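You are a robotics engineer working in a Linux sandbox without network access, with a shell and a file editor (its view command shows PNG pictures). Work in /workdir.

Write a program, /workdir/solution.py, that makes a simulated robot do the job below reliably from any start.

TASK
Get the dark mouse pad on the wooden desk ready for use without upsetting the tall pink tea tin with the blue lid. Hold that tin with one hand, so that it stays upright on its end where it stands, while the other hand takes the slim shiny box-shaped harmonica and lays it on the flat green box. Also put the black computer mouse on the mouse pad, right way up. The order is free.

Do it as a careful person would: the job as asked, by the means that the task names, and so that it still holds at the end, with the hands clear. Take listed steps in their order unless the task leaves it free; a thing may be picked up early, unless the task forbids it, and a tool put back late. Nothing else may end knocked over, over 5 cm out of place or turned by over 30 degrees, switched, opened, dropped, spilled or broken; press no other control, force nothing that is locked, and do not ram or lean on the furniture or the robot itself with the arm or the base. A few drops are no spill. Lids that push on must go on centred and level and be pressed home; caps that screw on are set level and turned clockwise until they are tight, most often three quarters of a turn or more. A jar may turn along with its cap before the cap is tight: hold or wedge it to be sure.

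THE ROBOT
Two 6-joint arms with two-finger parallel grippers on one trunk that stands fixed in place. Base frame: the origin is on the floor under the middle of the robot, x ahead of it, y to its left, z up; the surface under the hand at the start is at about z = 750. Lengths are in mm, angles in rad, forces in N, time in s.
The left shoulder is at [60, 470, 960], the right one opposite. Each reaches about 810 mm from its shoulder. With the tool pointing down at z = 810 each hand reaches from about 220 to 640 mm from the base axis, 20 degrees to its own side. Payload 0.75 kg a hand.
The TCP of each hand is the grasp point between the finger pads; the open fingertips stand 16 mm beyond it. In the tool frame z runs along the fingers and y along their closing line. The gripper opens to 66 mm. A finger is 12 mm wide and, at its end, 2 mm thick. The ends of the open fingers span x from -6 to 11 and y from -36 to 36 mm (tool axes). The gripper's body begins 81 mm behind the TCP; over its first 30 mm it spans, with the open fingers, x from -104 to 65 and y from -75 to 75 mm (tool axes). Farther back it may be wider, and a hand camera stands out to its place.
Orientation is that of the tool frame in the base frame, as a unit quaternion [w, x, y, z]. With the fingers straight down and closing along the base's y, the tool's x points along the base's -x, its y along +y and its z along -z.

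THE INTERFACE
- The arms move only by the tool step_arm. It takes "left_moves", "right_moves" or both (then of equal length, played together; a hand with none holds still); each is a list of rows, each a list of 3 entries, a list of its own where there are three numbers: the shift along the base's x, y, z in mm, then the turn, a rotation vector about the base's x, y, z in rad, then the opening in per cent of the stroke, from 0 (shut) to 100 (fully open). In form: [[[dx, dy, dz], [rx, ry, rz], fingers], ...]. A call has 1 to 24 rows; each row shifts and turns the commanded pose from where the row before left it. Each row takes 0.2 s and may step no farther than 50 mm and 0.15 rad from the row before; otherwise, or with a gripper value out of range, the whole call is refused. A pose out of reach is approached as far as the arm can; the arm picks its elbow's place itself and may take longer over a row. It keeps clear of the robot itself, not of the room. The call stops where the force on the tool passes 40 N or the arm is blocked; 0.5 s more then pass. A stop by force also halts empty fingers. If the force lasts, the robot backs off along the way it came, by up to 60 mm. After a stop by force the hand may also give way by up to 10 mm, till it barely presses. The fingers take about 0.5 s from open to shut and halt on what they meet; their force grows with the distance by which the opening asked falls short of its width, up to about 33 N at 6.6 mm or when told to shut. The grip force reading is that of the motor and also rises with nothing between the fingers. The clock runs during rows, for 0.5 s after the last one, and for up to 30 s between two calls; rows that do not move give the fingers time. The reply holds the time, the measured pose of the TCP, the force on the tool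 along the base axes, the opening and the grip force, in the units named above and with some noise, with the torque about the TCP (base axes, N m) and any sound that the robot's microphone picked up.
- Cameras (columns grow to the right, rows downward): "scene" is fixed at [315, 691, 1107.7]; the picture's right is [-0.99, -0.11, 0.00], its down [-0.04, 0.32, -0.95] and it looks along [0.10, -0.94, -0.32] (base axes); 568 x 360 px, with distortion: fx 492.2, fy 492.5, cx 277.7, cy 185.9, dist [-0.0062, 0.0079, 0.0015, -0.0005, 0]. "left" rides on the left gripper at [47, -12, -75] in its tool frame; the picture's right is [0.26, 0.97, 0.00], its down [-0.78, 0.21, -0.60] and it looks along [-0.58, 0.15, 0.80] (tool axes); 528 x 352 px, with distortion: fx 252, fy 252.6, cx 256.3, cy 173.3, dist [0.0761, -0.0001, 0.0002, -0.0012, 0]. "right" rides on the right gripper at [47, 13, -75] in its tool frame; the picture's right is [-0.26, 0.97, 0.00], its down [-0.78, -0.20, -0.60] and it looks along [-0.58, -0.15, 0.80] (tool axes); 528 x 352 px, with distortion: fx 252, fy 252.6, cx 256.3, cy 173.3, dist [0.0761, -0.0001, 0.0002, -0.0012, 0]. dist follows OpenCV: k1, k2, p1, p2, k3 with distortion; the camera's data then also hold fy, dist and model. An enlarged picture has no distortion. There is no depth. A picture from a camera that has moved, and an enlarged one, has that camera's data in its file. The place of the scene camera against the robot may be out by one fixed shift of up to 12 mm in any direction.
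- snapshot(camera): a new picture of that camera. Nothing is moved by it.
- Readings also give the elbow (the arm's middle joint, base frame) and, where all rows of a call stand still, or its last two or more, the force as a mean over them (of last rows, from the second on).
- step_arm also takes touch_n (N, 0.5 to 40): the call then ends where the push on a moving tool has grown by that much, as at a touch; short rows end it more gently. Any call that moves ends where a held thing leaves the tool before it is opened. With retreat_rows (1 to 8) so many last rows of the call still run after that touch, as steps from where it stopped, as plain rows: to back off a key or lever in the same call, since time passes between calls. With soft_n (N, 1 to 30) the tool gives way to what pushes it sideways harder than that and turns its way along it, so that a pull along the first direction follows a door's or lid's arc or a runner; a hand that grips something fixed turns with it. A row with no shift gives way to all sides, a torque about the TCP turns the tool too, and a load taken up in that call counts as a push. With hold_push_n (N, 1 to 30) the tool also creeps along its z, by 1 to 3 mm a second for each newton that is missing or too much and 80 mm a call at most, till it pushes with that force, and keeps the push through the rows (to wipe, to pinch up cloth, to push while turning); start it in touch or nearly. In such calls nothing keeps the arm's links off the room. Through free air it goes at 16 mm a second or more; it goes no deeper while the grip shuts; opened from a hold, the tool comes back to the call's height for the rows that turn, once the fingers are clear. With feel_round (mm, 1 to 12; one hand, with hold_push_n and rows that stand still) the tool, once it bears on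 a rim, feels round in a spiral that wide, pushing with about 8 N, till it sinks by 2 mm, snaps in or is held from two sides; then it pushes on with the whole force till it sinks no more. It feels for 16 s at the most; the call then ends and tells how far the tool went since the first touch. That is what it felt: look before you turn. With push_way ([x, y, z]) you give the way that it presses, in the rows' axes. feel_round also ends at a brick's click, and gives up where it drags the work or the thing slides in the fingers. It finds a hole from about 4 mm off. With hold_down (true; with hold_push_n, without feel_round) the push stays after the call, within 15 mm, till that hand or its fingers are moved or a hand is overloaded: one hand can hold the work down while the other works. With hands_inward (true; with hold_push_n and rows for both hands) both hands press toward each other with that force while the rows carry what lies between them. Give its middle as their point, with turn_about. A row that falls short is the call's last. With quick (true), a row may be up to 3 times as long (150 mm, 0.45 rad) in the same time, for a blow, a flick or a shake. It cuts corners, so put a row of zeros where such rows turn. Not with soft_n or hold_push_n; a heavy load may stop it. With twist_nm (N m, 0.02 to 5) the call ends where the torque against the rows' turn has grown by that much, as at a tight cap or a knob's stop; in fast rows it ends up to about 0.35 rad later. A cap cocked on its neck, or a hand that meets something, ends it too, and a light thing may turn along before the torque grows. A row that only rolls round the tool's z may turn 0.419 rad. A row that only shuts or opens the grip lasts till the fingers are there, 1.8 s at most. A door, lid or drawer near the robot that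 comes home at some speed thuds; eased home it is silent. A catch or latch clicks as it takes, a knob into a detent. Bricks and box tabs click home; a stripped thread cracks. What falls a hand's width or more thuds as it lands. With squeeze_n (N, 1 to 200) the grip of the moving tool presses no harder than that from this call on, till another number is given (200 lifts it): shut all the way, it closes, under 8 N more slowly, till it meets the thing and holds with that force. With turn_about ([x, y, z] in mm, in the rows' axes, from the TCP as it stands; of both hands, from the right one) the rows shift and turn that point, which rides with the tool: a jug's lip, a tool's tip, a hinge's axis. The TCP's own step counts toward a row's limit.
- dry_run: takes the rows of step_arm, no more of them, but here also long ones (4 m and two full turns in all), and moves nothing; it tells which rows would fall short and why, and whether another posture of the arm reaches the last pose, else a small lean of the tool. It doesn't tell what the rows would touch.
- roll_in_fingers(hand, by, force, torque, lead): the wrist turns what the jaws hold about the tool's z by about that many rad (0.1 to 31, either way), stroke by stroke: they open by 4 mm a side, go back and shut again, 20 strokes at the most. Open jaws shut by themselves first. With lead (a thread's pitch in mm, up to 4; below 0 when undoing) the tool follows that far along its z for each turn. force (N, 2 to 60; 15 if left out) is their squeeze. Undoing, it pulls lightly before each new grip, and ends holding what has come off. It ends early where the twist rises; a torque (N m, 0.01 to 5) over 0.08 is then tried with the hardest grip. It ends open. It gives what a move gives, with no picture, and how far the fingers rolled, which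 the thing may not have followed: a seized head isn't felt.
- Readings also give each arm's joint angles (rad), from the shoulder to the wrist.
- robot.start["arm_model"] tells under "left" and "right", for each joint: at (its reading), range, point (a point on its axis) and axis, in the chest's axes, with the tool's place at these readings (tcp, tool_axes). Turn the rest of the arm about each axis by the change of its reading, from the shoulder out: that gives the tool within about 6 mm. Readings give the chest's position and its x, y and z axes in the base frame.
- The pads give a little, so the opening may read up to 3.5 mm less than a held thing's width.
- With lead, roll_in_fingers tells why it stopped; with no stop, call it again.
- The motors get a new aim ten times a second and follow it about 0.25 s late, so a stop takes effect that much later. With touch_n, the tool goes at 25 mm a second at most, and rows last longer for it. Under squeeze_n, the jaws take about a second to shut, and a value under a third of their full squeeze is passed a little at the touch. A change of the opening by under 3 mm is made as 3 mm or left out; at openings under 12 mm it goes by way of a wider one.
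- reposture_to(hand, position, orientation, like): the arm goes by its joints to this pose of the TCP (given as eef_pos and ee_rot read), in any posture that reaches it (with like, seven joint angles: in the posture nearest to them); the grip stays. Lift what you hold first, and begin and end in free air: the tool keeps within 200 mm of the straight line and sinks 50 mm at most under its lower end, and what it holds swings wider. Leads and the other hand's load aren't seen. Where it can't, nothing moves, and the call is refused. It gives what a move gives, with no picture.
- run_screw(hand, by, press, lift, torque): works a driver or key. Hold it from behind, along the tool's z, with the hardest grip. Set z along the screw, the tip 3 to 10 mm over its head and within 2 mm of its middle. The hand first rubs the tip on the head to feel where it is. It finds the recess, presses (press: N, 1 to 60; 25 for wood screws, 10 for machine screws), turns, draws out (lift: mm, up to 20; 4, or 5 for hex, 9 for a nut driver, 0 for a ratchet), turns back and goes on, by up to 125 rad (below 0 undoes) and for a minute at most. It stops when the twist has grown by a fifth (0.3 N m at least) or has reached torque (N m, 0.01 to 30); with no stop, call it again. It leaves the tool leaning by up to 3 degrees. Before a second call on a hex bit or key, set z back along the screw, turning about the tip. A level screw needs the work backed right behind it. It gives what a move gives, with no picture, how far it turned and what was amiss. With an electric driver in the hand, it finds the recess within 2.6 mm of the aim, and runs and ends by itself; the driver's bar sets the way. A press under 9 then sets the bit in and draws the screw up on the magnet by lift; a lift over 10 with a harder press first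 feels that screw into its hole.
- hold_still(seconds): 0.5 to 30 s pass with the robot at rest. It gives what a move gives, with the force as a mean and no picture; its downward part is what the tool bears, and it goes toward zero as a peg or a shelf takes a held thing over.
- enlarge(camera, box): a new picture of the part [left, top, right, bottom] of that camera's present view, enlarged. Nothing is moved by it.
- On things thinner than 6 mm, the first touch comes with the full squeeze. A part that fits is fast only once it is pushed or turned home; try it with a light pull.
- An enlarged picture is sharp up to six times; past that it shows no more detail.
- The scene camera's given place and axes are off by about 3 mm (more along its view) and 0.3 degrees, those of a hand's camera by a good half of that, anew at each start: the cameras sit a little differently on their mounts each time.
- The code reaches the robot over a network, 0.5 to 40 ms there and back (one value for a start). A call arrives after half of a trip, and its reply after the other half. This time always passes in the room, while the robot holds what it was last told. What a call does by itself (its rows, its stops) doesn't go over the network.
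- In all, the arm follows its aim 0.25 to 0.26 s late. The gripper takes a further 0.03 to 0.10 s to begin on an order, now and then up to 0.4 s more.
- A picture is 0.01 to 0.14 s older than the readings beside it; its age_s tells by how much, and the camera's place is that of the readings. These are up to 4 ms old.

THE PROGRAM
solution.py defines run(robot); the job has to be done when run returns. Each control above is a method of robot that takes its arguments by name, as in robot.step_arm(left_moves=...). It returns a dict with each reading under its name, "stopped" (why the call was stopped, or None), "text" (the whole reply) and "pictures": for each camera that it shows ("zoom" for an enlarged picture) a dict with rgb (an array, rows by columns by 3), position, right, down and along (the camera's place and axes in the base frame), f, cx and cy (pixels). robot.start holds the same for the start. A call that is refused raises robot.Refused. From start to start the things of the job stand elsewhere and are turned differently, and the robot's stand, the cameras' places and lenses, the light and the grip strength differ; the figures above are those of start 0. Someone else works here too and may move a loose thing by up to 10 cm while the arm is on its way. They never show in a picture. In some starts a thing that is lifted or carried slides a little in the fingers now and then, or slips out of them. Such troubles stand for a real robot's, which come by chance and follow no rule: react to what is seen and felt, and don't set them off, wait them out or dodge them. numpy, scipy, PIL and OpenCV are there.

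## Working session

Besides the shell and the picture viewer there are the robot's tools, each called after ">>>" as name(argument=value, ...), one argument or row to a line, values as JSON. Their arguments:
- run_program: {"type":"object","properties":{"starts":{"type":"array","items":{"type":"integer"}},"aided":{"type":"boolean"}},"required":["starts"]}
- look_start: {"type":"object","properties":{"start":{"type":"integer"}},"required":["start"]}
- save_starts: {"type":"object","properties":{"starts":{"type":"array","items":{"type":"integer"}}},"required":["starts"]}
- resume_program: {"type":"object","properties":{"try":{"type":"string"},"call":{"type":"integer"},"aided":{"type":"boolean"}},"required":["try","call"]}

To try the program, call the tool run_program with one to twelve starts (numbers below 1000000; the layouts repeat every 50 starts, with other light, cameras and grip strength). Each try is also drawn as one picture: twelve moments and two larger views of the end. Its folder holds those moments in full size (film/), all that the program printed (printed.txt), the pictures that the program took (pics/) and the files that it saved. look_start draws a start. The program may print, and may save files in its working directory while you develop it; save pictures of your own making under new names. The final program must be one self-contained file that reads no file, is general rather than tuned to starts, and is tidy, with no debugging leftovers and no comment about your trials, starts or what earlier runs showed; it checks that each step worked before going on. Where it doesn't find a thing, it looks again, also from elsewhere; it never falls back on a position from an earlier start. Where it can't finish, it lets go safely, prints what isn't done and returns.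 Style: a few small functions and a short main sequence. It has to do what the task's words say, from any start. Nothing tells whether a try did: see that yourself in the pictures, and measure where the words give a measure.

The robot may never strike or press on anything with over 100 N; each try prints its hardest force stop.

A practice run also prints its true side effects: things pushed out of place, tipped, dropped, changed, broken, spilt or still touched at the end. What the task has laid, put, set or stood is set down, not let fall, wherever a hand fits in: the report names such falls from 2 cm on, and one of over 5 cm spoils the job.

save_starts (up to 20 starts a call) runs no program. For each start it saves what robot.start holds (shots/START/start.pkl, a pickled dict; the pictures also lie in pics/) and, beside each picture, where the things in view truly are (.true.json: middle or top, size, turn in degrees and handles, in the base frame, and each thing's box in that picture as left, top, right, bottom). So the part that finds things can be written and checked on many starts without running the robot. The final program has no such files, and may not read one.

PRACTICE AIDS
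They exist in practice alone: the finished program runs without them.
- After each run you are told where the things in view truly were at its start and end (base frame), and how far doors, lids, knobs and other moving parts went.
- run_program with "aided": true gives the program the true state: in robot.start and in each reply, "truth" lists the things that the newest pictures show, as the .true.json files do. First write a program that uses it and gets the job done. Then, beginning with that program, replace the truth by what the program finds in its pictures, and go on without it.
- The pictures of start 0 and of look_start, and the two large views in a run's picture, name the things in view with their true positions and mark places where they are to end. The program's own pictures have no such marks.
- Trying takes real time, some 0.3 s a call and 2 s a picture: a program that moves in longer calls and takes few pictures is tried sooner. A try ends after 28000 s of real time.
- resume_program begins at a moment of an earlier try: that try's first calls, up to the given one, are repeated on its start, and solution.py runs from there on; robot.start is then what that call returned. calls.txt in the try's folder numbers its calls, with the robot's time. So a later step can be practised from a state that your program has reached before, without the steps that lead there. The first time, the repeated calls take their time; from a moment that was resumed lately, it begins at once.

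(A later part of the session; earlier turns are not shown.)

```bash
cd /workdir; cat src/p5_skills.py
```

```text
# ---------------------------------------------------------------- holding the tin

def crowding(arm, q, places, wanted, **options):
    """The cost of postures (first axis: stages of a move) that are close to things or stretched out."""
    return (np.maximum(wanted - arm.clearance(q, places, low=True, **options).min(0), 0)**2 / 8
            + 8 * np.maximum(.8 - q[..., 2].min(0), 0))


def in_view(R, p, back):
    """A pose drawn back and toward the camera's side, so that the camera shows what was between the fingers."""
    return R, p + back * (.9 * R[..., 0] - R[..., 2])


TIN_SPAN = 54.


def tin_grip(place, v, back=0, up=0):
    """The tin is wider than the gripper opens, so one fingertip goes on its lid and one against its wall.

    v holds the wall, the lean toward it, the lean along it and the side of the camera.
    """
    wall, lean, sideways, flip = v.T
    facing = rot(2, place[3] + np.pi / 2 * np.floor(wall))
    R = facing @ rot(1, -lean) @ rot(0, sideways) @ rot(2, np.sign(flip) * np.pi / 2) @ DOWN
    half, corner = TIN_SPAN / 2 + 1, 6 * np.abs(np.sin(sideways))
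    inward = half * np.cos(lean) - corner * np.sin(lean) - SIZE['tin'][0] / 2 + 1.5 - back
    height = SIZE['tin'][2] - half * np.sin(lean) + corner * np.cos(lean) + up
    return R, place[:3] + apply(facing, np.stack([inward, 0 * inward, height], -1)) - R @ FINGERTIP


def before_tin(place, v):
    """A pose above the lid from which the camera shows the whole tin."""
    return in_view(*tin_grip(place, v, 20, 30), 45)


def plan_tin_grip(desk, arm, working):
    """Chooses a grip on the tin that leaves the other arm room for the joint angles at which it is to work."""
    def cost(v):
        q = np.stack([joints_for(arm.side, *pose(desk.places['tin'], v)) for pose in (tin_grip, before_tin)])
        return (crowding(arm, q, desk.without('tin'), 25) + ((v[:, 1] - .62) / .15)**2 + (v[:, 2] / .4)**2
                + crowding(arm, q[:1], desk.without('tin'), 50, other_q=working) / 10)

    best, least = optimise(cost, [0, .5, -.8, -1], [3.99, .85, .8, 1], 2500)
    note('tin grip', best, least)
    return best


def holds_tin(arm):
    return arm.bearing and arm.read('grip_width') > TIN_SPAN - 9 and arm.read('finger_force') > 2


def hold_tin(desk, arm, working):
    """Steadies the tin with one hand and leaves that hand pressing on it."""
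    let_go_of_tin(arm)
    desk.rest(arm.other)
    for _ in range(4):
        v, arm.opening = plan_tin_grip(desk, arm, working), STROKE
        arm.travel(joints_for(arm.side, *before_tin(desk.places['tin'], v)), desk.places)
        arm.settle(*before_tin(desk.places['tin'], v), 8)
        if desk.still_there('tin', View(arm)):
            tin, arm.opening = desk.places['tin'], TIN_SPAN
            arm.settle(*tin_grip(tin, v, 10, 20), 3)
            arm.settle(*tin_grip(tin, v, 5, 9), 2)
            arm.follow([joints_for(arm.side, *tin_grip(tin, v, 0, 5))], 3)
            sunk, arm.bearing = arm.press(18), 14
            note('pressed', sunk, arm.pose()[1] - tin_grip(tin, v)[1], arm.read('wrist_force'), arm.read('grip_width'))
            for squeeze in (13, 7):
                arm.grip(TIN_SPAN - 10, squeeze_n=squeeze)
            note('held', arm.pose()[1] - tin_grip(tin, v)[1], arm.read('wrist_force'), arm.read('grip_width'), arm.read('finger_force'))
            if sunk < 13 and length(arm.pose()[1] - tin_grip(tin, v)[1]) < 10 and holds_tin(arm):
                tin[:3] += 3 * rot(2, tin[3] + np.pi / 2 * np.floor(v[0]))[:, 0]  # it gives way to the squeeze
                return
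            let_go_of_tin(arm)
        desk.find_again('tin', arm)
    raise Trouble('the tin could not be held')


def let_go_of_tin(arm):
    if arm.bearing:
        note('tin after', arm.pose()[1], arm.read('wrist_force'), arm.read('grip_width'), arm.read('finger_force'))
        arm.bearing = 0
        arm.grip(STROKE)
        R, p = arm.pose()
        arm.settle(R, p + 25 * UP - 12 * R[:, 2], 6)
        arm.settle(R, p + 50 * UP - 30 * R[:, 2], 8)


# ---------------------------------------------------------------- picking up

GOAL = {'harmonica': 'box', 'mouse': 'pad'}
OPENING = {'harmonica': 54., 'mouse': STROKE}
# The range of a grasp (the camera's side, pitch, roll, skew, place along the thing), and its usual spread.
# The mouse is widest at its base, and is taken there, level: just behind its side buttons, or else ahead of them.
GRASPS = {'harmonica': ([-1, -1.1, -.45, -.7, -40], [1, 1.1, .45, .7, 40], [np.inf, .7, .3, .5, 28]),
          'mouse': ([-1, -1, -.15, -.02, -12.5], [1, 1, .02, .02, 35], [np.inf, .6, .08, .25, 13])}


def grasp_pose(name, place, v, up=0, back=0):
    """The tool's pose across a thing.

    To spare the mouse's side buttons it keeps a little to the left while it is higher up, and farther back
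    if the wider edge of the fingertips points up at them.
    """
    flip, pitch, roll, skew, along = v.T
    along = along - 5 * ((name == 'mouse') & (flip <= 0) & (pitch < .1) & (along < 0))
    across = rot(2, place[..., 3] + skew)
    R = across @ rot(0, roll) @ rot(1, pitch) @ rot(2, np.pi * (flip > 0)) @ DOWN
    tips = np.stack([-8 * np.sin(pitch), np.full_like(pitch, up / 10),
                     2.5 + (OPENING[name] / 2 + 2) * np.abs(np.sin(roll)) + 6 * np.abs(np.sin(pitch)) + up], -1)
    middle = place[..., :3] + along[..., None] * rot(2, place[..., 3])[..., 0]
    return in_view(R, middle + apply(across, tips) - R @ FINGERTIP, back)


def spots(desk, name, v):
    """Places well within a thing's goal, by two numbers from -1 to 1 and the yaw; the box has only its middle."""
    goal = GOAL[name]
    extent = np.abs(SHAPE[name] @ rot(2, desk.places[goal][3] - v[:, 2])).max(1)[:, :2]
    own = v[:, :2] * (np.array(SIZE[goal][:2]) / 2 - extent - 12) * (goal == 'pad')
    return np.c_[placed(np.c_[own, np.full(len(v), SIZE[goal][2])], desk.places[goal]), v[:, 2]]


def least_pitch(desk, name):
    """How far the hand has to lean to reach a free spot of a thing's goal."""
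    rest = desk.without(name, GOAL[name])

    def cost(v):
        spot = spots(desk, name, v)
        q = joints_for('right', *grasp_pose(name, spot, np.pad(v[:, 3:], ((0, 0), (0, 3)))))
        tight = np.maximum(SIZE[name][0] / 2 + 10 - room_distance(spot[:, :3] + 20 * UP, rest), 0)
        return crowding(desk.right, q[None], rest, 20) + tight + 2 * v[:, 4] + (v[:, :2]**4).sum(1)

    return optimise(cost, [-1, -1, -4, -1, 0], [1, 1, 4, 1, 1])[0][4]


def plan_grasp(desk, name, place, pitch=0, effort=(3000, 8), **options):
    """The best grasp of a thing at place with at least that pitch, and its cost."""
    low, high, usual = GRASPS[name]
    rest = desk.without(name, 'box' if place[2] >= BOX_TOP else None)

    def allowed(v):
        return np.c_[v[:, :4], np.where(v[:, 4] < 15, low[4], high[4])] if name == 'mouse' else v

    def cost(v):
        q = np.stack([joints_for('right', *grasp_pose(name, place, v, *away)) for away in ((0, 0), (30, 0), (25, 45))])
        off_end = np.abs(v[:, 4]) + SIZE[name][1] / 2 * np.abs(np.tan(v[:, 3])) + 11 - SIZE[name][0] / 2
        return (crowding(desk.right, q, rest, 12, opening=OPENING[name], **options) + np.maximum(off_end, 0)**2
                + (np.maximum(pitch - np.abs(v[:, 1]), 0) / .04)**2 + ((v / usual)**2).sum(1))

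    best, least = optimise(lambda v: cost(allowed(v)), low, high, *effort)
    return allowed(best[None])[0], least


# Where along its left and its right side a thing may be pushed: at its ends to turn it, at its middle to shift it.
# On the mouse these points are clear of the side buttons.
PUSH_POINTS = {'harmonica': [(-38, 0, 38)] * 2, 'mouse': [(-42, -18, 42), (-42, -14, 42)]}


def cross_section(name, along):
    apart = np.abs(SHAPE[name][:, 0] - along)
    return SHAPE[name][apart < apart.min() + 8]


def pushed(name, place, along, travel):
    """Where a thing gets whose point along is pushed across it by travel mm."""
    gyration = .4 * SIZE[name][0]
    angle, shift = travel * np.array([along, gyration**2]) / (along**2 + gyration**2)
    return place + np.r_[shift * rot(2, place[3] + angle / 2)[:, 1], angle]


def overhang(R, ahead):
    """The angle by which the shut fingers, which widen toward the hand, lean over what they push ahead."""
    edges = np.array([(x, y, -1) for x in (-.38, .19) for y in (-.43, .43)]) @ np.swapaxes(R, -1, -2)
    return np.arctan2(edges @ ahead, edges[..., 2]).max(-1)


def push_pose(name, place, along, travel, w, share, off=0, up=0, back=0):
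    """The pose of the shut fingers at a share of a push; w holds their azimuth, lean, roll, height and gap when off.

    Fingers that lean over the thing meet it above their tips. Tips that start high sink, lest they skid over it.
    """
    side, R, now = -np.sign(travel), aimed(*w.T[:3]), pushed(name, place, along, share * travel)
    midway = rot(2, (place[3] + now[3]) / 2)
    run = R[..., 2] @ midway / -R[..., 2, 2:]
    slope = np.tan(np.clip(overhang(R, -side * midway[:, 1]), 0, 1.2))[..., None]
    section, height = cross_section(name, along), w[..., 3] - .7 * share**.5 * np.maximum(w[..., 3] - 17, 0)
    rise = section[:, 2] - w[..., 3:4]
    flanks = section[:, 1] + np.where(rise > 0, slope, 1) * rise + 4 * np.hypot(1, slope)
    met_at = np.maximum(section[flanks.argmax(-1), 2] - w[..., 3], 0)
    tip = np.stack([along + run[..., 0] * met_at, side * (flanks.max(-1) + off * w[..., 4]), height + up], -1)
    contact = np.array([along, side * SIZE[name][1] / 3, 0])
    return in_view(R, placed(tip, place) + placed(contact, now) - placed(contact, place) - R @ FINGERTIP, back)


def free_room(desk, name, place):
    """The gap from a thing at place to the nearest thing that it could run into."""
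    edge = placed(SHAPE[name] * (1, 1, 0) + UP, place)
    to_pad = thing_distance(edge, 'pad', desk.places['pad']).min() if place[2] < PAD_TOP else np.inf
    return min((room_distance(placed(core(name)[:, :3], place), desk.without(name)) - core(name)[:, 3]).min(), to_pad)


def open_pushes(desk, name, place):
    """The pushes that run a thing at place into nothing, each with a cost for its length and its narrowness."""
    for point, travel in product(range(3), (-38, 38, -70, 70, -54, 54, -90, 90, -22, 22, -110, 110)):
        along = PUSH_POINTS[name][travel > 0][point]
        gaps = [free_room(desk, name, pushed(name, place, along, share * travel)) for share in (0, .3, .6, 1)]
        cost = max(min(gaps[0], 12) - min(gaps), 0)**2 / 8 + (travel / 70)**2
        if cost < 12:
            yield along, travel, cost


def plan_push(desk, arm, name, place, along, travel):
    """The best way for the hand to make a push, and its cost."""
    balls, loose = arm_balls(0), desk.without(name, 'room', 'pad')
    way = [pushed(name, place, along, share * travel) for share in (0, .3, .6, 1)]
    ahead = np.sign(travel) * rot(2, way[2][3])[:, 1]
    care = 150 if name == 'mouse' and along > 0 else 1  # the fingers must not come over the mouse's buttons

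    def cost(w):
        poses = [push_pose(name, place, along, travel, w, *stage) for stage in ((0, 1, 45), (0, 1), [.3], [.6], [1])]
        q, (R, p) = np.stack([joints_for(arm.side, *pose) for pose in poses]), poses[0]
        sight = apply(np.swapaxes(R, 1, 2), place[:3] - p) - arm.mount[1]
        centres = ball_centres(arm.side, q[1:], balls)
        from_body = np.min([thing_distance(now, name, at) - balls[:, 4] for now, at in zip(centres, way)], 0)[:, :-20]
        from_loose = np.min([thing_distance(centres, *thing) - balls[:, 4] for thing in loose.items()], (0, 1, 3))
        return (crowding(arm, q, desk.without(name), 10, opening=0)
                + np.maximum(8 - from_body.min(1), 0)**2 / 8 + np.maximum(8 - from_loose, 0)**2
                + 5 * np.maximum(.9 - sight @ arm.mount[0][:, 2] / length(sight), 0)
                + (np.maximum(overhang(R, ahead) - .85, 0) / .1)**2 + w[:, 1]**2 + (w[:, 3] / 20)**2
                + care * (np.maximum(-R[:, :, 2] @ ahead, 0) + ((10 - w[:, 4]) / 5)**2))

    return optimise(cost, [-2, 0, -4, 8, 3], [2, 1.1, 4, cross_section(name, along)[:, 2].max() - 9, 12], 800, 7)


def hardship(cost):
    """A grasp's cost on the scale of pushes; from 16 on the hand may brush something."""
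    return 2 * np.sqrt(cost) + 12 * (cost > 16)


def best_push(desk, arm, name, pitch, limit):
    """The first of one or two pushes that, with the right hand's grasp to follow, cost least and under limit."""
    def search(place, limit, more):
        best = None
        for along, travel, cost in open_pushes(desk, name, place):
            after = pushed(name, place, along, travel)
            rest = hardship(plan_grasp(desk, name, after, pitch, (600, 5))[1])
            if more or cost + rest < limit:
                w, effort = plan_push(desk, arm, name, place, along, travel)
                cost += effort if effort < 60 else np.inf
                if more and cost < limit:
                    rest = min(rest, search(after, min(rest, limit - cost), False)[1] + 2)
                if cost + rest < limit:
                    best, limit = (along, travel, w), cost + rest
        return best, limit

    best, total = search(desk.places[name], limit, False)
    if total > 30:
        best, total = search(desk.places[name], limit, True)
    note('shove', best, total)
    return best


def approach(desk, arm, name, pose):
    """Brings the open hand to a pose over a thing; tells whether the thing is still there.

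    If the view from that pose leaves it in doubt, a look from above decides.
    """
    arm.opening, before = STROKE, placed(SHAPE[name], desk.places[name])
    for confirmed in (False, True):
        arm.travel(joints_for(arm.side, *pose), desk.places)
        arm.settle(*pose, 8)
        if confirmed or desk.still_there(name, View(arm)):
            return True
        desk.locate(name, arm)
        if length(placed(SHAPE[name], desk.places[name]) - before).max() > 10:
            return False


def back_off(arm, opening):
    """Stops bearing down, opens the fingers and lifts them clear."""
    arm.follow([arm.joints()])
    arm.grip(opening)
    arm.load = NO_LOAD
    R, p = arm.pose()
    arm.settle(R, p + 50 * UP, 8, 10)


def push(desk, arm, name, along, travel, w):
    def pose(*stage):
        return push_pose(name, desk.places[name], along, travel, w, *stage)

    if approach(desk, arm, name, pose(0, 1, 45)):
        arm.grip(0, squeeze_n=10)
        arm.settle(*pose(0, 1, 35), 4)
        if arm.settle(*pose(0, 1), 2.5, 8):
            arm.follow([joints_for(arm.side, *pose(*stage)) for stage in [*np.linspace(0, 1, 8)[:, None], (1, 1)]], 6)
            desk.places[name] = pushed(name, desk.places[name], along, travel)
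        back_off(arm, 0)
        arm.grip(STROKE)


def holds(arm, name):
    return {'harmonica': 19 < arm.read('grip_width') < 42, 'mouse': 47 < arm.read('grip_width') < 65}[name]


def grasp(desk, name, v):
    """Takes a thing with the right hand, fingertips on the desk; tells whether it is held."""
    arm = desk.right
    if not approach(desk, arm, name, grasp_pose(name, desk.places[name], v, 25, 45)):
        return False
    arm.opening = OPENING[name]
    arm.settle(*grasp_pose(name, desk.places[name], v, 30), 3)
    arm.settle(*grasp_pose(name, desk.places[name], v, 18), 2, 8)
    down = arm.settle(*grasp_pose(name, desk.places[name], v, 2), 3, 5)
    if down:
        arm.press(13)
        note('down', (arm.pose()[1] - grasp_pose(name, desk.places[name], v)[1]) @ rot(2, desk.places[name][3]), arm.read('wrist_force'))
        for opening in (44, 36) if abs(v[2]) > .15 else ():  # a rolled hand has to sink as it shuts
            arm.grip(opening, squeeze_n=8)
            arm.press(13)
            note('sunk', (arm.pose()[1] - grasp_pose(name, desk.places[name], v)[1]) @ rot(2, desk.places[name][3]), arm.read('wrist_force'), arm.read('grip_width'))
        arm.grip(0, squeeze_n=30)
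        note('closed', arm.read('grip_width'), arm.read('finger_force'), (arm.pose()[1] - grasp_pose(name, desk.places[name], v)[1])[2])
        if holds(arm, name):
            return True
    back_off(arm, OPENING[name])
    return False


def pick(desk, name):
    """Grasps a thing, or only turns it if it lies badly for the hand; gives the load, if there is one."""
    pitch = least_pitch(desk, name)
    v, cost = plan_grasp(desk, name, desk.places[name], pitch)
    note('grasp', name, pitch, v, cost)
    if cost > 7 and (best := best_push(desk, desk.right, name, pitch, hardship(cost) + 20 * (cost > 30))):
        return push(desk, desk.right, name, *best)
    if cost > 30:
        raise Trouble(f'the {name} lies where the hand cannot take it')
    return Load(desk, name, v) if grasp(desk, name, v) else None


# ---------------------------------------------------------------- carrying and setting down

CARRY_HEIGHT = 782.


class Load:
    """A thing in the right hand, which has squared it up. Its place has a fifth number: its roll."""

    def __init__(self, desk, name, v):
        self.desk, self.name, self.arm = desk, name, desk.right
        (R, p), held = self.arm.pose(), np.array([v[4], 0, SIZE[name][2] / 2])
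        self.R = grasp_pose(name, np.zeros(4), v * (1, 1, 0, 0, 1))[0]
        self.p = held - self.R @ ((placed(held, desk.places[name]) - p) @ R * (1, 0, 1))
        self.arm.load = np.array([(4, *(ball[:3] - self.p) @ self.R, ball[3]) for ball in core(name)])
        del desk.places[name]

    def place(self):
        R, p = self.arm.pose()
        M = R @ self.R.T
        return np.r_[p - M @ self.p, np.arctan2(M[1, 0], M[0, 0]), np.arcsin(M[2, 1])]

    def joints(self, place):
        turned = rot(2, place[..., 3]) @ rot(0, place[..., 4])
        return joints_for('right', turned @ self.R, place[..., :3] + turned @ self.p)

    def plan(self):
        """A low way over the desk to a free spot of the goal (on the box: along a diagonal)."""
        goal, start = GOAL[self.name], self.place()
        rest, opening = self.desk.without(goal), OPENING[self.name]
        start[2] = CARRY_HEIGHT

        def ways(v):
            spot = np.c_[spots(self.desk, self.name, v[:, :3] + (0, 0, start[3])), np.zeros(len(v))]
            end = np.where(np.arange(5) == 2, CARRY_HEIGHT, spot)
            via = (start + end) / 2 + v[:, 3:]
            return np.concatenate([np.linspace(start + 0 * end, via, 6), np.linspace(via, end, 6)[1:], [spot]])

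        def cost(v):
            way = ways(v)
            q = self.joints(way)
            return (crowding(self.arm, q[1:2], rest, 8, opening=opening)
                    + crowding(self.arm, q[2:], rest, 16, opening=opening)
                    + crowding(self.arm, q[-1:], rest, 35, opening=opening) / 20 + (np.diff(q, axis=0)**2).sum((0, 2))
                    + 2.5 * (v[:, :2]**4).sum(1) + length(v[:, 3:5]) / 100 + v[:, 5] / 8 + (v[:, 6:]**2).sum(1)
                    + 8 * (goal == 'box') * np.cos(2 * (way[-1, :, 3] - self.desk.places[goal][3]))**2)

        best, least = optimise(cost, [-1, -1, -3.3, -150, -150, 0, -1, -.3], [1, 1, 3.3, 150, 150, 40, 1, .3], 1000, 10)
        note('carry', best, least)
        if least > 60:
            raise Trouble(f'there is no way for the {self.name} to the {goal}')
        return ways(best[None])[:, 0]

    def carry(self):
        """Goes to above the goal as last seen; gives the spot on it, or None if the thing has slipped out."""
        way = self.plan()
        for stretch, pace in ((way[:1], 8), (way[1:6], 18), (way[6:-1], 18)):
            now = self.place()
            now[3] += np.round((stretch[0, 3] - now[3]) / (2 * np.pi)) * 2 * np.pi
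            self.arm.follow(self.joints(densely([now, *stretch], 4)), pace)
            if not holds(self.arm, self.name):
                return None
        return way[-1]

    def set_down(self, spot=None):
        """Lowers the thing by the soft shoulder till it rests on the spot, or on what is under it, and lets go."""
        spot = self.place() if spot is None else spot
        spot[2] = self.desk.height_under(self.name, spot[:2])
        if holds(self.arm, self.name):
            above = self.joints(spot)
            above[1] -= 18 / length(spot[:3] - SHOULDER['right'])
            self.arm.settle(*tool_pose('right', above), 4)
            self.arm.press(self.place()[2] - spot[2] + 9)
        self.desk.places[self.name] = np.r_[self.place()[:2], spot[2], self.place()[3]]
        note('set', self.place() - spot, self.arm.read('wrist_force'), self.arm.read('grip_width'))
        back_off(self.arm, min(SIZE[self.name][1] + 14, STROKE))


def deliver(load):
    """Carries a load to its goal and sets it down, also if there turns out to be no way."""
    spot = None
    try:
        spot = load.carry()
    finally:
        load.set_down(spot)


def lies_on_goal(desk, name):
    goal = GOAL[name]
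    own = (desk.places[name][:3] - desk.places[goal][:3]) @ rot(2, desk.places[goal][3])
    return (np.abs(own[:2]) < np.array(SIZE[goal][:2]) / 2 - {'box': 30, 'pad': 34}[goal]).all()


def bring(desk, name):
    """Brings a thing onto its goal, looking again and starting over after a push, a miss or a slip."""
    for _ in range(14):
        if name == 'harmonica' and not holds_tin(desk.left):
            v, _ = plan_grasp(desk, name, desk.places[name], other_q=REST['left'])
            hold_tin(desk, desk.left, joints_for('right', *grasp_pose(name, desk.places[name], v, 20)))
        load = pick(desk, name)
        if load:
            deliver(load)
            desk.locate(GOAL[name], desk.right)
        desk.locate(name, desk.right)
        if lies_on_goal(desk, name):
            return
    raise Trouble(f'the {name} could not be brought onto the {GOAL[name]}')


# ---------------------------------------------------------------- the job

def turn_harmonica(desk):
    """Only the right hand reaches the box; if the harmonica lies badly for it, the left hand turns that first."""
    for _ in range(3):
        cost = plan_grasp(desk, 'harmonica', desk.places['harmonica'], other_q=REST['left'])[1]
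        note('awkward', cost)
        best = cost > 12 and best_push(desk, desk.left, 'harmonica', 0, hardship(cost))
        if not best:
            return
        if holds_tin(desk.right):
            push(desk, desk.left, 'harmonica', *best)
            desk.locate('harmonica', desk.left)
        else:
            hold_tin(desk, desk.right, REST['left'])


def move_harmonica(desk):
    """Lays the harmonica on the box; whichever hand works on it, the other holds the tin."""
    try:
        with suppress(Trouble):
            turn_harmonica(desk)
        let_go_of_tin(desk.right)
        bring(desk, 'harmonica')
    finally:
        for arm in (desk.right, desk.left):
            let_go_of_tin(arm)
    desk.rest(desk.left)
    desk.locate('tin', desk.right)


def move_mouse(desk):
    desk.rest(desk.left)
    bring(desk, 'mouse')


def check_harmonica(desk):
    """Looks whether the harmonica has stayed on the box, and puts it back if not."""
    for name in ('box', 'harmonica'):
        desk.locate(name, desk.right)
    if not lies_on_goal(desk, 'harmonica'):
        move_harmonica(desk)


def withdraw(desk):
    for arm in (desk.right, desk.left):
        desk.rest(arm)


def attempt(step, desk):
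    """Runs a step; tells whether it worked, and prints why not."""
    try:
        step(desk)
        return True
    except (Trouble, desk.right.robot.Refused) as trouble:
        print(f"Not done: {step.__name__.replace('_', ' ')}, because {trouble}")
        return False


def run(robot):
    desk = Desk(robot)
    if attempt(Desk.survey, desk):
        if all([attempt(move_harmonica, desk), attempt(move_mouse, desk)]):
            attempt(check_harmonica, desk)
        attempt(withdraw, desk)
```

```bash
cd /workdir; cat src/p3_vision.py src/p4_survey.py src/x0_log.py; cat dev/final.py dev/ed.py
```

```text
# ---------------------------------------------------------------- finding things in pictures

def slab(name, corner, heights):
    """Corner points of a block with rounded upright edges."""
    angles = np.linspace(0, np.pi / 2, 5)
    quarter = np.array(SIZE[name][:2]) / 2 - corner + corner * np.c_[np.cos(angles), np.sin(angles)]
    return np.array([(sx * x, sy * y, z) for x, y in quarter for sx in (1, -1) for sy in (1, -1) for z in heights])


def mouse_shell():
    """Points on the mouse, front toward +x, from (x, half width, height) of its cross sections."""
    sections = [(-58.5, 4, 7), (-56, 12, 14), (-50, 20, 23), (-42, 25.3, 30), (-32, 28.5, 35), (-20, 29.8, 38),
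                (-8, 29.5, 38), (8, 28.5, 37), (26, 27, 33), (44, 25.3, 26), (53, 24, 21), (58.5, 18, 15)]
    profile = [(1, .02), (1, .14), (.97, .45), (.85, .7), (.63, .9), (0, 1)]
    return np.array([(x, side * y * half, z * top)
                     for x, half, top in sections for y, z in profile for side in (1, -1)])


# Of the harmonica only the top cover shows: its sides mirror what it lies on.
SHAPE = {'pad': slab('pad', 9, [2]), 'box': slab('box', 1, [0, 11]), 'tin': slab('tin', 15, [1, 115]),
         'harmonica': slab('harmonica', 1, [20]) * (.96, .9, 1), 'mouse': mouse_shell()}
RIM_HEIGHT = {'pad': 2, 'box': 9, 'tin': 112, 'harmonica': 20, 'mouse': 14}
# Weights on the logarithms of red, green and blue that make a thing stand out; some differ by what it lies on.
TINT = {'pad': (-1.3, 0, .2), 'box': (-2, 2, 0), 'tin': (-1, -1.5, 2.8), 'harmonica': (-1.7, -1.8, 3.7),
        'mouse': (-3.3, 0, 2.7)}
TINT_ON = {('mouse', DESK): (-1.5, 0, .7), ('harmonica', BOX_TOP): (0, -6, 5)}
FINGER = np.array([(x, y, z) for z, xs, ys in ((18, (-3, 12), (-1, 4)), (-58, (-30, 30), (5, 30)))
                   for x in xs for y in ys], float)


def sample(image, pixels):
    flat = pixels.reshape(len(pixels), -1, 2).astype(np.float32)
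    return cv2.remap(image, flat, None, cv2.INTER_LINEAR).reshape(pixels.shape[:-1] + image.shape[2:])


class View:
    """A new picture from a hand's camera."""

    def __init__(self, arm):
        picture = arm.robot.snapshot(camera=arm.side)['pictures'][arm.side]
        self.arm, self.q = arm, arm.read_joints()
        self.focal = np.array([picture['f'], picture.get('fy', picture['f'])])
        self.centre, self.distortion = [picture['cx'], picture['cy']], picture.get('dist', np.zeros(5))
        self.colour = np.log(cv2.GaussianBlur(picture['rgb'].astype(np.float32), (0, 0), .8) + 6)
        self.open = np.zeros(self.colour.shape[:2], np.float32)
        self.open[2:-2, 2:-2] = 1
        R, p = arm.pose()
        for side in (1, -1):
            finger = (FINGER + (0, arm.read('grip_width') / 2, 0)) * (1, side, 1)
            cv2.fillConvexPoly(self.open, cv2.convexHull(self.project(p + finger @ R.T).astype(np.int32)), 0)

    def camera(self, error=None):
        error = self.arm.error if error is None else error
        R, p = tool_pose(self.arm.side, self.q + error[:6])
        return R @ turn(error[6:9]) @ self.arm.mount[0], p + R @ (self.arm.mount[1] + error[9:])

    def project(self, points, error=None):
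        R, eye = self.camera(error)
        ahead = (points - eye) @ R
        flat = ahead[..., :2] / np.maximum(ahead[..., 2:], 1)
        square = np.minimum((flat**2).sum(-1, keepdims=True), 2)
        return flat * (1 + self.distortion[0] * square + self.distortion[1] * square**2) * self.focal + self.centre

    def shows(self, points, blockers):
        """Which points are in the picture and hidden neither by the fingers nor by the blockers."""
        seen = sample(self.open, self.project(points)) > .99
        if blockers:
            rays = points + np.geomspace(.01, .9, 14)[:, None, None] * (self.camera()[1] - points)
            seen &= room_distance(rays, blockers).min(0) > 2
        return seen

    def tinted(self, name, height):
        return self.colour @ np.float32(TINT_ON.get((name, height), TINT[name]))


def rim(flat, points, spacing):
    """Evenly spaced points round the hull of flat, with the hull's outward normals there."""
    hull = cv2.convexHull(flat.astype(np.float32), returnPoints=False).ravel()
    hull = np.r_[hull, hull[0]]
    sides = np.diff(flat[hull], axis=0)
    run = np.r_[0, np.cumsum(length(sides))]
    at = np.linspace(0, run[-1], int(np.clip(run[-1] / spacing, 24, 160)), endpoint=False)
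    along = sides[np.searchsorted(run, at, 'right') - 1]
    return (np.array([np.interp(at, run, column) for column in points[hull].T]).T,
            along[:, ::-1] * (1, -1) / length(along)[:, None])


class Outline:
    """The visible outline of a thing in a view, and the contrast across it when moved out by OFFSETS pixels."""
    OFFSETS = np.arange(-50, 50.1, .5)

    def __init__(self, view, name, place, places):
        R, eye = view.camera()
        ahead = (placed(SHAPE[name], place) - eye) @ R
        points, normals = rim(view.focal * ahead[:, :2] / np.maximum(ahead[:, 2:], 1), SHAPE[name], 5)
        blockers = {other: at for other, at in places.items() if other != name}
        seen = view.shows(placed(points, place), blockers) & (ahead[:, 2].min() > 20)
        self.view, self.name, self.place = view, name, place.copy()
        self.points, self.normals, self.share = points[seen], normals[seen], seen.mean()
        self.pixels = view.project(placed(self.points, place))
        if seen.any():
            lines = self.pixels[:, None] + self.OFFSETS[:, None] * self.normals[:, None]
            tint, clear = sample(view.tinted(name, place[2]), lines), sample(view.open, lines) > .99
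            step = (np.roll(tint, 3, 1) - np.roll(tint, -3, 1)) * np.roll(clear, 3, 1) * np.roll(clear, -3, 1)
            self.contrast = np.tanh(step / .5)

    def shift(self, place, error=None):
        """How many pixels outward the outline of a thing at place lies."""
        return ((self.view.project(placed(self.points, place), error) - self.pixels) * self.normals).sum(-1)

    def edges(self, around, window):
        """The likeliest edge near the given offsets, and its strength."""
        weighted = self.contrast * np.exp(-.5 * ((self.OFFSETS - around[:, None]) / window)**2)
        return self.OFFSETS[weighted.argmax(1)], np.maximum(weighted.max(1), 0)


def outlines(name, place, views, places):
    return [line for line in (Outline(view, name, place, places) for view in views) if line.share > .12]


def best_move(lines, steps, span):
    """The sum of steps, up to span times each, that gives the outlines most contrast; and that contrast.

    A step is a change of place (four numbers) and of the arm's errors (twelve).
    """
    slopes = np.vstack([np.array([line.shift(line.place + step[:4], line.view.arm.error + step[4:])
                                  for step in steps]).T for line in lines])
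    contrast = cv2.GaussianBlur(np.vstack([line.contrast for line in lines]), (31, 1), .5 + span / 5)

    def cost(moves):
        columns = (moves @ slopes.T - Outline.OFFSETS[0]) * 2
        return -sample(contrast, np.dstack(np.broadcast_arrays(columns, np.arange(len(slopes))))).mean(1)

    move, least = optimise(cost, [-span] * len(steps), [span] * len(steps), *{3: (800, 4), 5: (4000, 8)}[len(steps)])
    return move @ steps, -least


def fit(name, place, views, places, reach):
    """Moves place by up to about reach mm to where the outline has most contrast; gives it and that contrast."""
    steps = np.eye(16)[[0, 1, 3]] * [[1], [1], [1.6 / SIZE[name][0]]]
    for span in (reach, reach / 3, 2):
        lines = outlines(name, place, views, places)
        if not lines:
            return place, 0
        move, quality = best_move(lines, steps, span)
        place = place + move[:4]
    return place, quality


def candidates(name, height, views, middle, half):
    """The likeliest places of a thing in a patch of desk, from the views laid flat at the height of its rim."""
    cell = 6 if name == 'pad' else 3
    border = int(length(np.array(SIZE[name][:2])) / 2 / cell) + 2
    axes = [m + cell * np.arange(-int(h / cell) - border, int(h / cell) + border + 1) for m, h in zip(middle, half)]
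    grid = np.stack(np.meshgrid(*axes, [height + RIM_HEIGHT[name]], indexing='ij'), -1)[:, :, 0]
    total, count = 0, .5
    for view in views:
        pixels = view.project(grid)
        seen = cv2.erode(np.uint8(sample(view.open, pixels) > .99), np.ones((5, 5)))
        slope = np.array(np.gradient(cv2.GaussianBlur(sample(view.tinted(name, height), pixels), (0, 0), .7)))
        total, count = total + seen * slope / np.hypot(np.hypot(*slope), .15), count + seen
    slope = np.array([cv2.GaussianBlur(part / count, (0, 0), 1) for part in total])
    points, normals = rim(SHAPE[name][:, :2], SHAPE[name], 2 * cell)
    yaws = np.radians({'pad': np.arange(-9, 10, 3), 'box': np.arange(0, 90, 5), 'tin': np.arange(0, 90, 8),
                       'harmonica': np.arange(0, 180, 6), 'mouse': np.arange(0, 360, 8)}[name])
    rows, columns = np.array(grid.shape[:2]) - 2 * border
    score = np.zeros((len(yaws), rows, columns))
    for layer, R in zip(score, rot(2, yaws)):
        for (i, j), normal in zip(np.rint((points @ R.T)[:, :2] / cell).astype(int) + border, normals @ R[:2, :2].T):
            layer -= np.tensordot(normal, slope[:, i:i + rows, j:j + columns], 1)
    found = []
    for _ in range(4):
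        k, i, j = np.unravel_index(score.argmax(), score.shape)
        found.append(np.array([axes[0][i + border], axes[1][j + border], height, yaws[k]]))
        score[:, max(i - 6, 0):i + 7, max(j - 6, 0):j + 7] = -np.inf
    return found


def landmarks(views, places):
    return [line for name in ('pad', 'tin') if name in places for line in outlines(name, places[name], views, places)]


def align(views, places, span, loose=False):
    """Roughly fits the landmarks to the views by a turn of the hand and, if loose, a shift of the pad."""
    arm, lines = views[0].arm, landmarks(views, places)
    steps = np.r_[np.c_[np.zeros((3, 4)), arm.usual.T[3:6] / 14], np.eye(16)[:2 * loose]]
    move = best_move(lines, steps, span)[0] if lines else np.zeros(16)
    return move[:4], arm.error + move[4:]


def calibrate(arms, views, places):
    """Fits the arms' errors and the places of pad and tin to their edges in all views, of which the last is new."""
    rough = align(views[-1:], places, 40)[1]
    for window in (5, 3, 1.5):
        lines = landmarks(views, places)
        edges = [line.edges(line.shift(line.place, rough if window == 5 and line.view is views[-1] else None), window)
                 for line in lines]

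        def unpack(v):
            return ({arm: arm.usual @ part for arm, part in zip(arms, np.split(v[:24], 2))},
                    {name: places[name] + (x, y, 0, yaw / 100)
                     for name, (x, y, yaw) in zip(('pad', 'tin'), np.split(v[24:], 2)) if name in places})

        def misfit(v):
            errors, moved = unpack(v)
            gaps = [(line.shift(moved[line.name], errors[line.view.arm]) - offset) * strength
                    for line, (offset, strength) in zip(lines, edges)]
            gaps = np.concatenate([[], *gaps])
            return np.r_[gaps / (1 + (gaps / window * 2)**2)**.25 / 1.5, v[:24], v[24:] / 100, moved['pad'][3] / .02]

        first = np.concatenate([np.linalg.solve(arm.usual, arm.error) for arm in arms] + [np.zeros(6)])
        errors, moved = unpack(least_squares(misfit, first, max_nfev=12).x)
        arms[0].error, arms[1].error = errors.values()
        places.update(moved, room=moved['pad'])


# ---------------------------------------------------------------- looking

def aimed(azimuth, lean, roll):
    """Tool axes that lean from straight down toward an azimuth and are rolled about the vertical."""
    return rot(2, azimuth) @ rot(1, -lean) @ rot(2, roll - azimuth) @ DOWN


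def viewpoint(arm, target, distance, wrist_roll, places):
    """Joint angles from which the camera sees target over the fingers, as steeply as may be."""
    sight = arm.mount[0] @ [0, -.33, .94]
    blockers = {name: at for name, at in places.items() if name == 'room' or length(at[:2] - target[:2]) > 40}

    def joints(v):
        R = aimed(v[:, 0], v[:, 1], v[:, 2])
        eye = target - (R @ sight) * v[:, 3:]
        return joints_for(arm.side, R, eye - R @ arm.mount[1]), eye

    def cost(v):
        q, eye = joints(v)
        hidden = np.minimum(room_distance(np.linspace(eye, target, 10)[:-1], blockers).min(0) - 25, 0)
        return (np.minimum(arm.clearance(q, places) - 35, 0)**2 / 10 + 10 * np.maximum(.85 - q[:, 2], 0)
                + hidden**2 / 100 + 12 * (1 - (eye[:, 2] - target[2]) / v[:, 3])
                + ((v[:, 3] - distance) / 60)**2 + 2 * (q[:, 5] - wrist_roll)**2)

    best, _ = optimise(cost, [-4, 0, -4, .7 * distance], [4, 1, 4, 1.3 * distance])
    return joints(best[None])[0][0]


LOOKOUT = np.array([255., -75, 1110])  # over the robot's own trunk
REST = {'left': np.array([.2, -.7, 2.1, 0, 1.6, 0]), 'right': np.array([1., -.6, 2.1, 0, 1.6, 0])}
# Views of the pad, by point looked at (pad's frame), distance and roll of the wrist.
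SURVEY = {'right': [((0, -40), 400, 1.4), ((-60, -230), 330, .6), ((20, -40), 330, -.6), ((0, -20), 400, -1.7),
                    ((0, -200), 280, -2.6)],
          'left': [((0, 0), 400, 0), ((0, 20), 360, 1.5), ((0, 0), 330, -1.5)]}
PLAINLY_SEEN = {'pad': .4, 'box': .6, 'tin': .5, 'harmonica': .5, 'mouse': .38}


class Desk:
    """What the robot knows of the desk: where the things are, and the views that show them there."""

    def __init__(self, robot):
        self.left, self.right = Arm(robot, 'left'), Arm(robot, 'right')
        self.left.other, self.right.other = self.right, self.left
        self.places, self.views = {}, []

    def without(self, *names):
        return {name: at for name, at in self.places.items() if name not in names}

    def height_under(self, name, xy):
        """The height of the surface that a thing at xy rests on."""
        for below, top in (('box', BOX_TOP), ('pad', PAD_TOP)):
            if name not in (below, 'pad') and below in self.places:
                if thing_distance(np.r_[xy, top - 1], below, self.places[below]) < 0:
                    return top
        return DESK

    def rest(self, arm):
        arm.travel(REST[arm.side], self.places)

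    def suppose_pad(self, place):
        """Calibrates the right arm on a supposed pad; gives how well the views agree, the places and the errors."""
        places, self.right.error = {'pad': place}, np.zeros(12)
        for span in (45, 15):
            shift, self.right.error = align(self.views, places, span, loose=True)
            places['pad'] = places['pad'] + shift
        calibrate([self.left, self.right], self.views, places)
        share = np.mean([Outline(view, 'pad', places['pad'], places).share for view in self.views])
        quality = fit('pad', places['pad'], self.views, places, 2)[1]
        note('pad', places['pad'], quality, share, length(self.right.error[:6]) / .05)
        return quality * min(share / .5, 1), places, self.right.error

    def find_pad(self):
        for way in (.6, .8, .4):
            self.views, self.right.error = [], np.zeros(12)
            for lean, roll in ((.3, 0), (.15, -.45), (.15, .5)):
                self.right.follow([joints_for('right', aimed(way, lean, way + roll), LOOKOUT)])
                self.views.append(View(self.right))
            found = map(self.suppose_pad, candidates('pad', DESK, self.views, (530, 110), (130, 190)))
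            quality, places, error = max(found, key=lambda entry: entry[0])
            if quality > .62:
                self.places, self.right.error = places, error
                return
        raise Trouble('the mouse pad is not to be seen')

    def look_at(self, arm, target, distance, wrist_roll):
        arm.travel(viewpoint(arm, target, distance, wrist_roll, self.places), self.places)
        return View(arm)

    def plausible(self, name, place):
        """A thing is in no other, and is not the stripe that is printed on the box."""
        rest = self.without(name)
        inside = name != 'pad' and room_distance(placed(core(name)[:, :3], place), rest).min() < 0
        stripe = place[2] >= BOX_TOP and abs(np.sin(2 * (place[3] - rest['box'][3]))) < .3
        return not (inside or stripe)

    def search(self, name, views):
        """Searches the pad and the desk beside it, favouring the last known place; tells whether the thing was seen."""
        found, rest = [], self.without(name)
        for at in candidates(name, PAD_TOP, views, self.places['room'][:2] + (-45, -85), (190, 250)):
            at[2] = self.height_under(name, at[:2])
            for heading in (0, np.pi) if name == 'mouse' else (0,):
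                place, quality = fit(name, at + (0, 0, 0, heading), views, rest, 10)
                quality *= min(sum(line.share for line in outlines(name, place, views, rest)) / 1.5, 1)
                if quality > PLAINLY_SEEN[name] and self.plausible(name, place):
                    found.append((quality - length(place[:2] - self.places.get(name, place)[:2]) / 800, place))
        if found:
            self.places[name] = max(found, key=lambda entry: entry[0])[1]
        note(f'search {name}', self.places.get(name), [round(float(f[0]), 2) for f in found])
        return bool(found)

    def survey(self):
        """Finds the pad, calibrates both arms on it and finds the things."""
        self.find_pad()
        for arm in (self.right, self.left):
            self.search('tin', self.views)
            self.rest(arm.other)
            for spot, distance, wrist_roll in SURVEY[arm.side]:
                self.views.append(self.look_at(arm, placed(np.r_[spot, 0.], self.places['pad']), distance, wrist_roll))
                calibrate([self.left, self.right], self.views, self.places)
        for name in ('tin', 'box', 'mouse', 'harmonica'):
            if not self.search(name, self.views):
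                self.find_again(name, self.right)

    def find_again(self, name, arm):
        """Looks for a thing afresh, first where it was last, then over the whole desk."""
        spots = [placed(np.r_[spot, 0.], self.places['room']) for spot in ((0, -20), (-50, -230))] * 2
        if name in self.places:
            spots = [self.places[name][:3]] * 2 + spots
        views = []
        for count, spot in enumerate(spots):
            views.append(self.look_at(arm, spot, 320, (-.8, .8, -2, 2)[count % 4]))
            if count % 2 and self.search(name, views):
                return
        raise Trouble(f'the {name} is not to be seen')

    def still_there(self, name, view):
        """Whether a close view shows the thing about where it was; if so, refines that across the line of sight."""
        before = self.places[name]
        place, quality = fit(name, before, [view], self.places, 14)
        move, sight = place - before, before[:3] - view.camera()[1]
        move[:2] -= sight[:2] * (move[:3] @ sight) / (sight @ sight)
        note(f'close {name}', place - before, move[:2], quality, Outline(view, name, before, self.places).share)
        if quality < PLAINLY_SEEN[name] or length(move[:2]) > 12 or abs(move[3]) * SIZE[name][0] > 27:
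            return False
        self.places[name] = before + move
        return True

    def locate(self, name, arm):
        """Looks at a thing that has been moved, or searches for it if it is not where it should be."""
        self.places[name][2] = self.height_under(name, self.places[name][:2])
        view = self.look_at(arm, self.places[name][:3], max(280, 1.4 * SIZE[name][0]), arm.joints()[5])
        if not self.still_there(name, view):
            self.find_again(name, arm)


# ---- development log
import pickle, time
np.set_printoptions(precision=2, suppress=True, linewidth=200)
LOG = {'views': [], 'notes': []}
def note(*a):
    LOG['notes'].append((len(LOG['views']), a)); open('notes.txt', 'a').write(' '.join(['[%d]' % len(LOG['views'])] + [('%.2f' % x if isinstance(x, (float, np.floating)) else str(x)) for x in a]) + '\n')
_init = View.__init__
def _logged(self, arm):
    robot = arm.robot; got = {}
    class Tap:
        def snapshot(s, camera):
            got['r'] = robot.snapshot(camera=camera); return got['r']
    arm.robot = Tap(); _init(self, arm); arm.robot = robot
    LOG['views'].append((arm.side, arm.read_joints(), arm.other.read_joints(), float(arm.read('grip_width')), got['r']['pictures'][arm.side]))
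    LOG.setdefault('state', []).append(({k: v.copy() for k, v in LOG['desk'].places.items()}, arm.error.copy(), got['r'].get('truth'), arm.reading['t']))
View.__init__ = _logged
_step = Arm.step
def _logstep(self, rows, **o):
    before = tool_pose(self.side, self.read_joints()); ok = _step(self, rows, **o); r = self.reading
    T = {t['name']: (t.get('centre', t.get('top')), t.get('yaw'), t.get('tilt')) for t in r.get('truth') or [] if t['name'] in ('tea tin', 'harmonica', 'wireless mouse', 'green string box', 'mouse pad')}
    T.update({t['name']: t['now'] for t in r.get('truth') or [] if abs(t.get('now', 0)) > .05})
    LOG.setdefault('steps', []).append(dict(side=self.side, t=r['t'], n=len(rows), shift=np.sum([a for a, b in rows], 0), spin=np.sum([b for a, b in rows], 0), before=before, after=tool_pose(self.side, self.read_joints()), pose=self.pose(), opening=self.opening, o=o, truth=T, views=len(LOG['views']),
        r={k: v for k, v in r.items() if k not in ('text', 'truth', 'pictures')}))
    if not ok: note('STOP', self.side, self.reading['t'], self.reading['stopped'][:100], self.read('wrist_force'), self.joints())
    return ok
Arm.step = _logstep
_dinit = Desk.__init__
def _d(self, robot):
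    _dinit(self, robot); LOG['desk'] = self
Desk.__init__ = _d
_run = run
def run(robot):
    try: _run(robot)
    except Trouble as e: print('TROUBLE', e); LOG['trouble'] = e
    finally:
        d = LOG['desk']
        pickle.dump((robot.start, None, None, LOG['views']), open('log.pkl', 'wb'))
        pickle.dump(LOG.get('steps'), open('steps.pkl', 'wb'))
        pickle.dump((LOG.get('state'), d.places, d.left.error, d.right.error), open('state.pkl', 'wb'))
import glob,re
s=''.join(open(glob.glob(f'/workdir/src/{p}*.py')[0]).read() for p in('p1','p2','p3','p4','p5'))
s=''.join(l for l in s.splitlines(True) if not l.strip().startswith('note('))
a='''    best, least = optimise(cost, [0, .5, -.8, -1], [3.99, .85, .8, 1], 2500)
    return best
'''
assert a in s; s=s.replace(a,'''    return optimise(cost, [0, .5, -.8, -1], [3.99, .85, .8, 1], 2500)[0]
''')
assert 'note(' not in s
open('/workdir/solution.py','w').write(s); compile(s,'s','exec')
print(len(s.splitlines()),'lines; long:',[(i+1,len(l)) for i,l in enumerate(s.splitlines()) if len(l)>120])
def edit(p,*pairs):
    s=open('/workdir/'+p).read()
    for a,b in pairs:
        assert s.count(a)==1,(p,a,s.count(a)); s=s.replace(a,b)
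    open('/workdir/'+p,'w').write(s)
```

```bash
cd /workdir/dev; cat p2.py; cat cs.py; cat pe.py | head -40
```

```text
import sys; sys.path.insert(0,'/workdir')
from feas3 import *
S.note=print
def go(n,place=None):
    d=desk_of(n); d.places['harmonica']=d.places['box']+(0,0,11,.785); name='mouse'
    if place is not None: d.places[name]=np.array(place,float)
    for _ in range(4):
        t=time.time(); pitch=least_pitch(d,name); v,c=plan_grasp(d,name,d.places[name],pitch); print(n,d.places[name],'grasp %.0f'%c,flush=True)
        if c<7: break
        b=best_push(d,d.right,name,pitch,hardship(c)+20*(c>30)); print('   %.0fs'%(time.time()-t))
        if not b: break
        d.places[name]=pushed(name,d.places[name],*b[:2])
for a in sys.argv[1:]:
    a=eval(a); go(*a) if isinstance(a,tuple) else go(a)
"""clearance to the room at the end of steps where it is small or there was a stop"""
import pickle,sys,glob,numpy as np; sys.path.insert(0,'/workdir')
from solution import *
for d in sorted(sum([glob.glob(f'../runs/{r}*') for r in sys.argv[1:]],[])):
    try: S=pickle.load(open(d+'/steps.pkl','rb')); P=pickle.load(open(d+'/state.pkl','rb'))[1]
    except Exception: continue
    for s in S:
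        if s['views']<11: continue
        B=arm_balls(s['opening']); q=joints_for(s['side'],*s['pose']); C=ball_centres(s['side'],q,B)
        g=room_distance(C,{'room':P['room']})-B[:,4]; i=g.argmin(); stop='force' in str(s['r']['stopped'])
        if g[i]<2 or stop: print(d[8:],s['views'],'%.0f'%s['t'],'gap %.0f'%g[i],B[i],(C[i]-P['room'][:3])@rot(2,P['room'][3]),'q',q[:3],'F',s['r'][s['side']+'_wrist_force'],'STOP'*stop)
"""effect of all pushes"""
import pickle,sys,glob,re,numpy as np; sys.path.insert(0,'/workdir')
from solution import *
for d in sorted(sum([glob.glob(f'../runs/{r}_start*') for r in sys.argv[1:]],[])):
    try: S=pickle.load(open(d+'/steps.pkl','rb')); st=pickle.load(open(d+'/state.pkl','rb'))[0]
    except Exception: continue
    L=open(d+'/notes.txt').read().splitlines(); name=None
    for i,l in enumerate(L):
        if ' grasp ' in l: name=l.split()[2]
        if 'awkward' in l: name='harmonica'
        m=re.match(r'\[(\d+)\] shove \((-?\d+), (-?\d+), array\(\[(.*)\]\)\) (.*)',l)
        if not m: continue
        v,along,travel=map(int,m.groups()[:3]); w=np.array([float(x) for x in m.group(4).split(',')])
        nxt=[int(x[1:x.index(']')]) for x in L[i+1:] if ' grasp ' in x or 'awkward' in x]; e=nxt[0] if nxt else len(st)-1
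        P=[(a,b) for a,b in zip(S,S[1:]) if v<=b['views']<=e and b['opening']==0 and b['n']>5 and (b['pose'][1]+b['pose'][0]@FINGERTIP)[2]<790 and length(b['shift'][:2])>15]
        if not P or e>=len(st): continue
        a,b=P[0]; z=[(x['pose'][1]+x['pose'][0]@FINGERTIP)[2] for x in (a,b)]
        before,after=st[b['views']-1][0][name],st[e][0][name]; exp=pushed(name,before,along,travel)
        R=aimed(*w[:3]); oh=overhang(R,np.sign(travel)*rot(2,(before[3]+exp[3])/2)[:,1])
        da=(after[3]-before[3]+np.pi/2)%np.pi-np.pi/2 if name=='harmonica' else (after[3]-before[3]+np.pi)%(2*np.pi)-np.pi
        print(d[8:],name[:3],'%4d %4d lean %.2f oh %5.2f h %4.1f z %4.1f %4.1f cost %5s'%(along,travel,w[1],oh,w[3],z[0]-before[2],z[1]-before[2],m.group(5)),'turn %5.2f of %5.2f shift %3.0f of %3.0f'%(da,exp[3]-before[3],length((after-before)[:2]),length((exp-before)[:2])),[k for k in b['truth'] if 'button' in k or 'wheel' in k])
```

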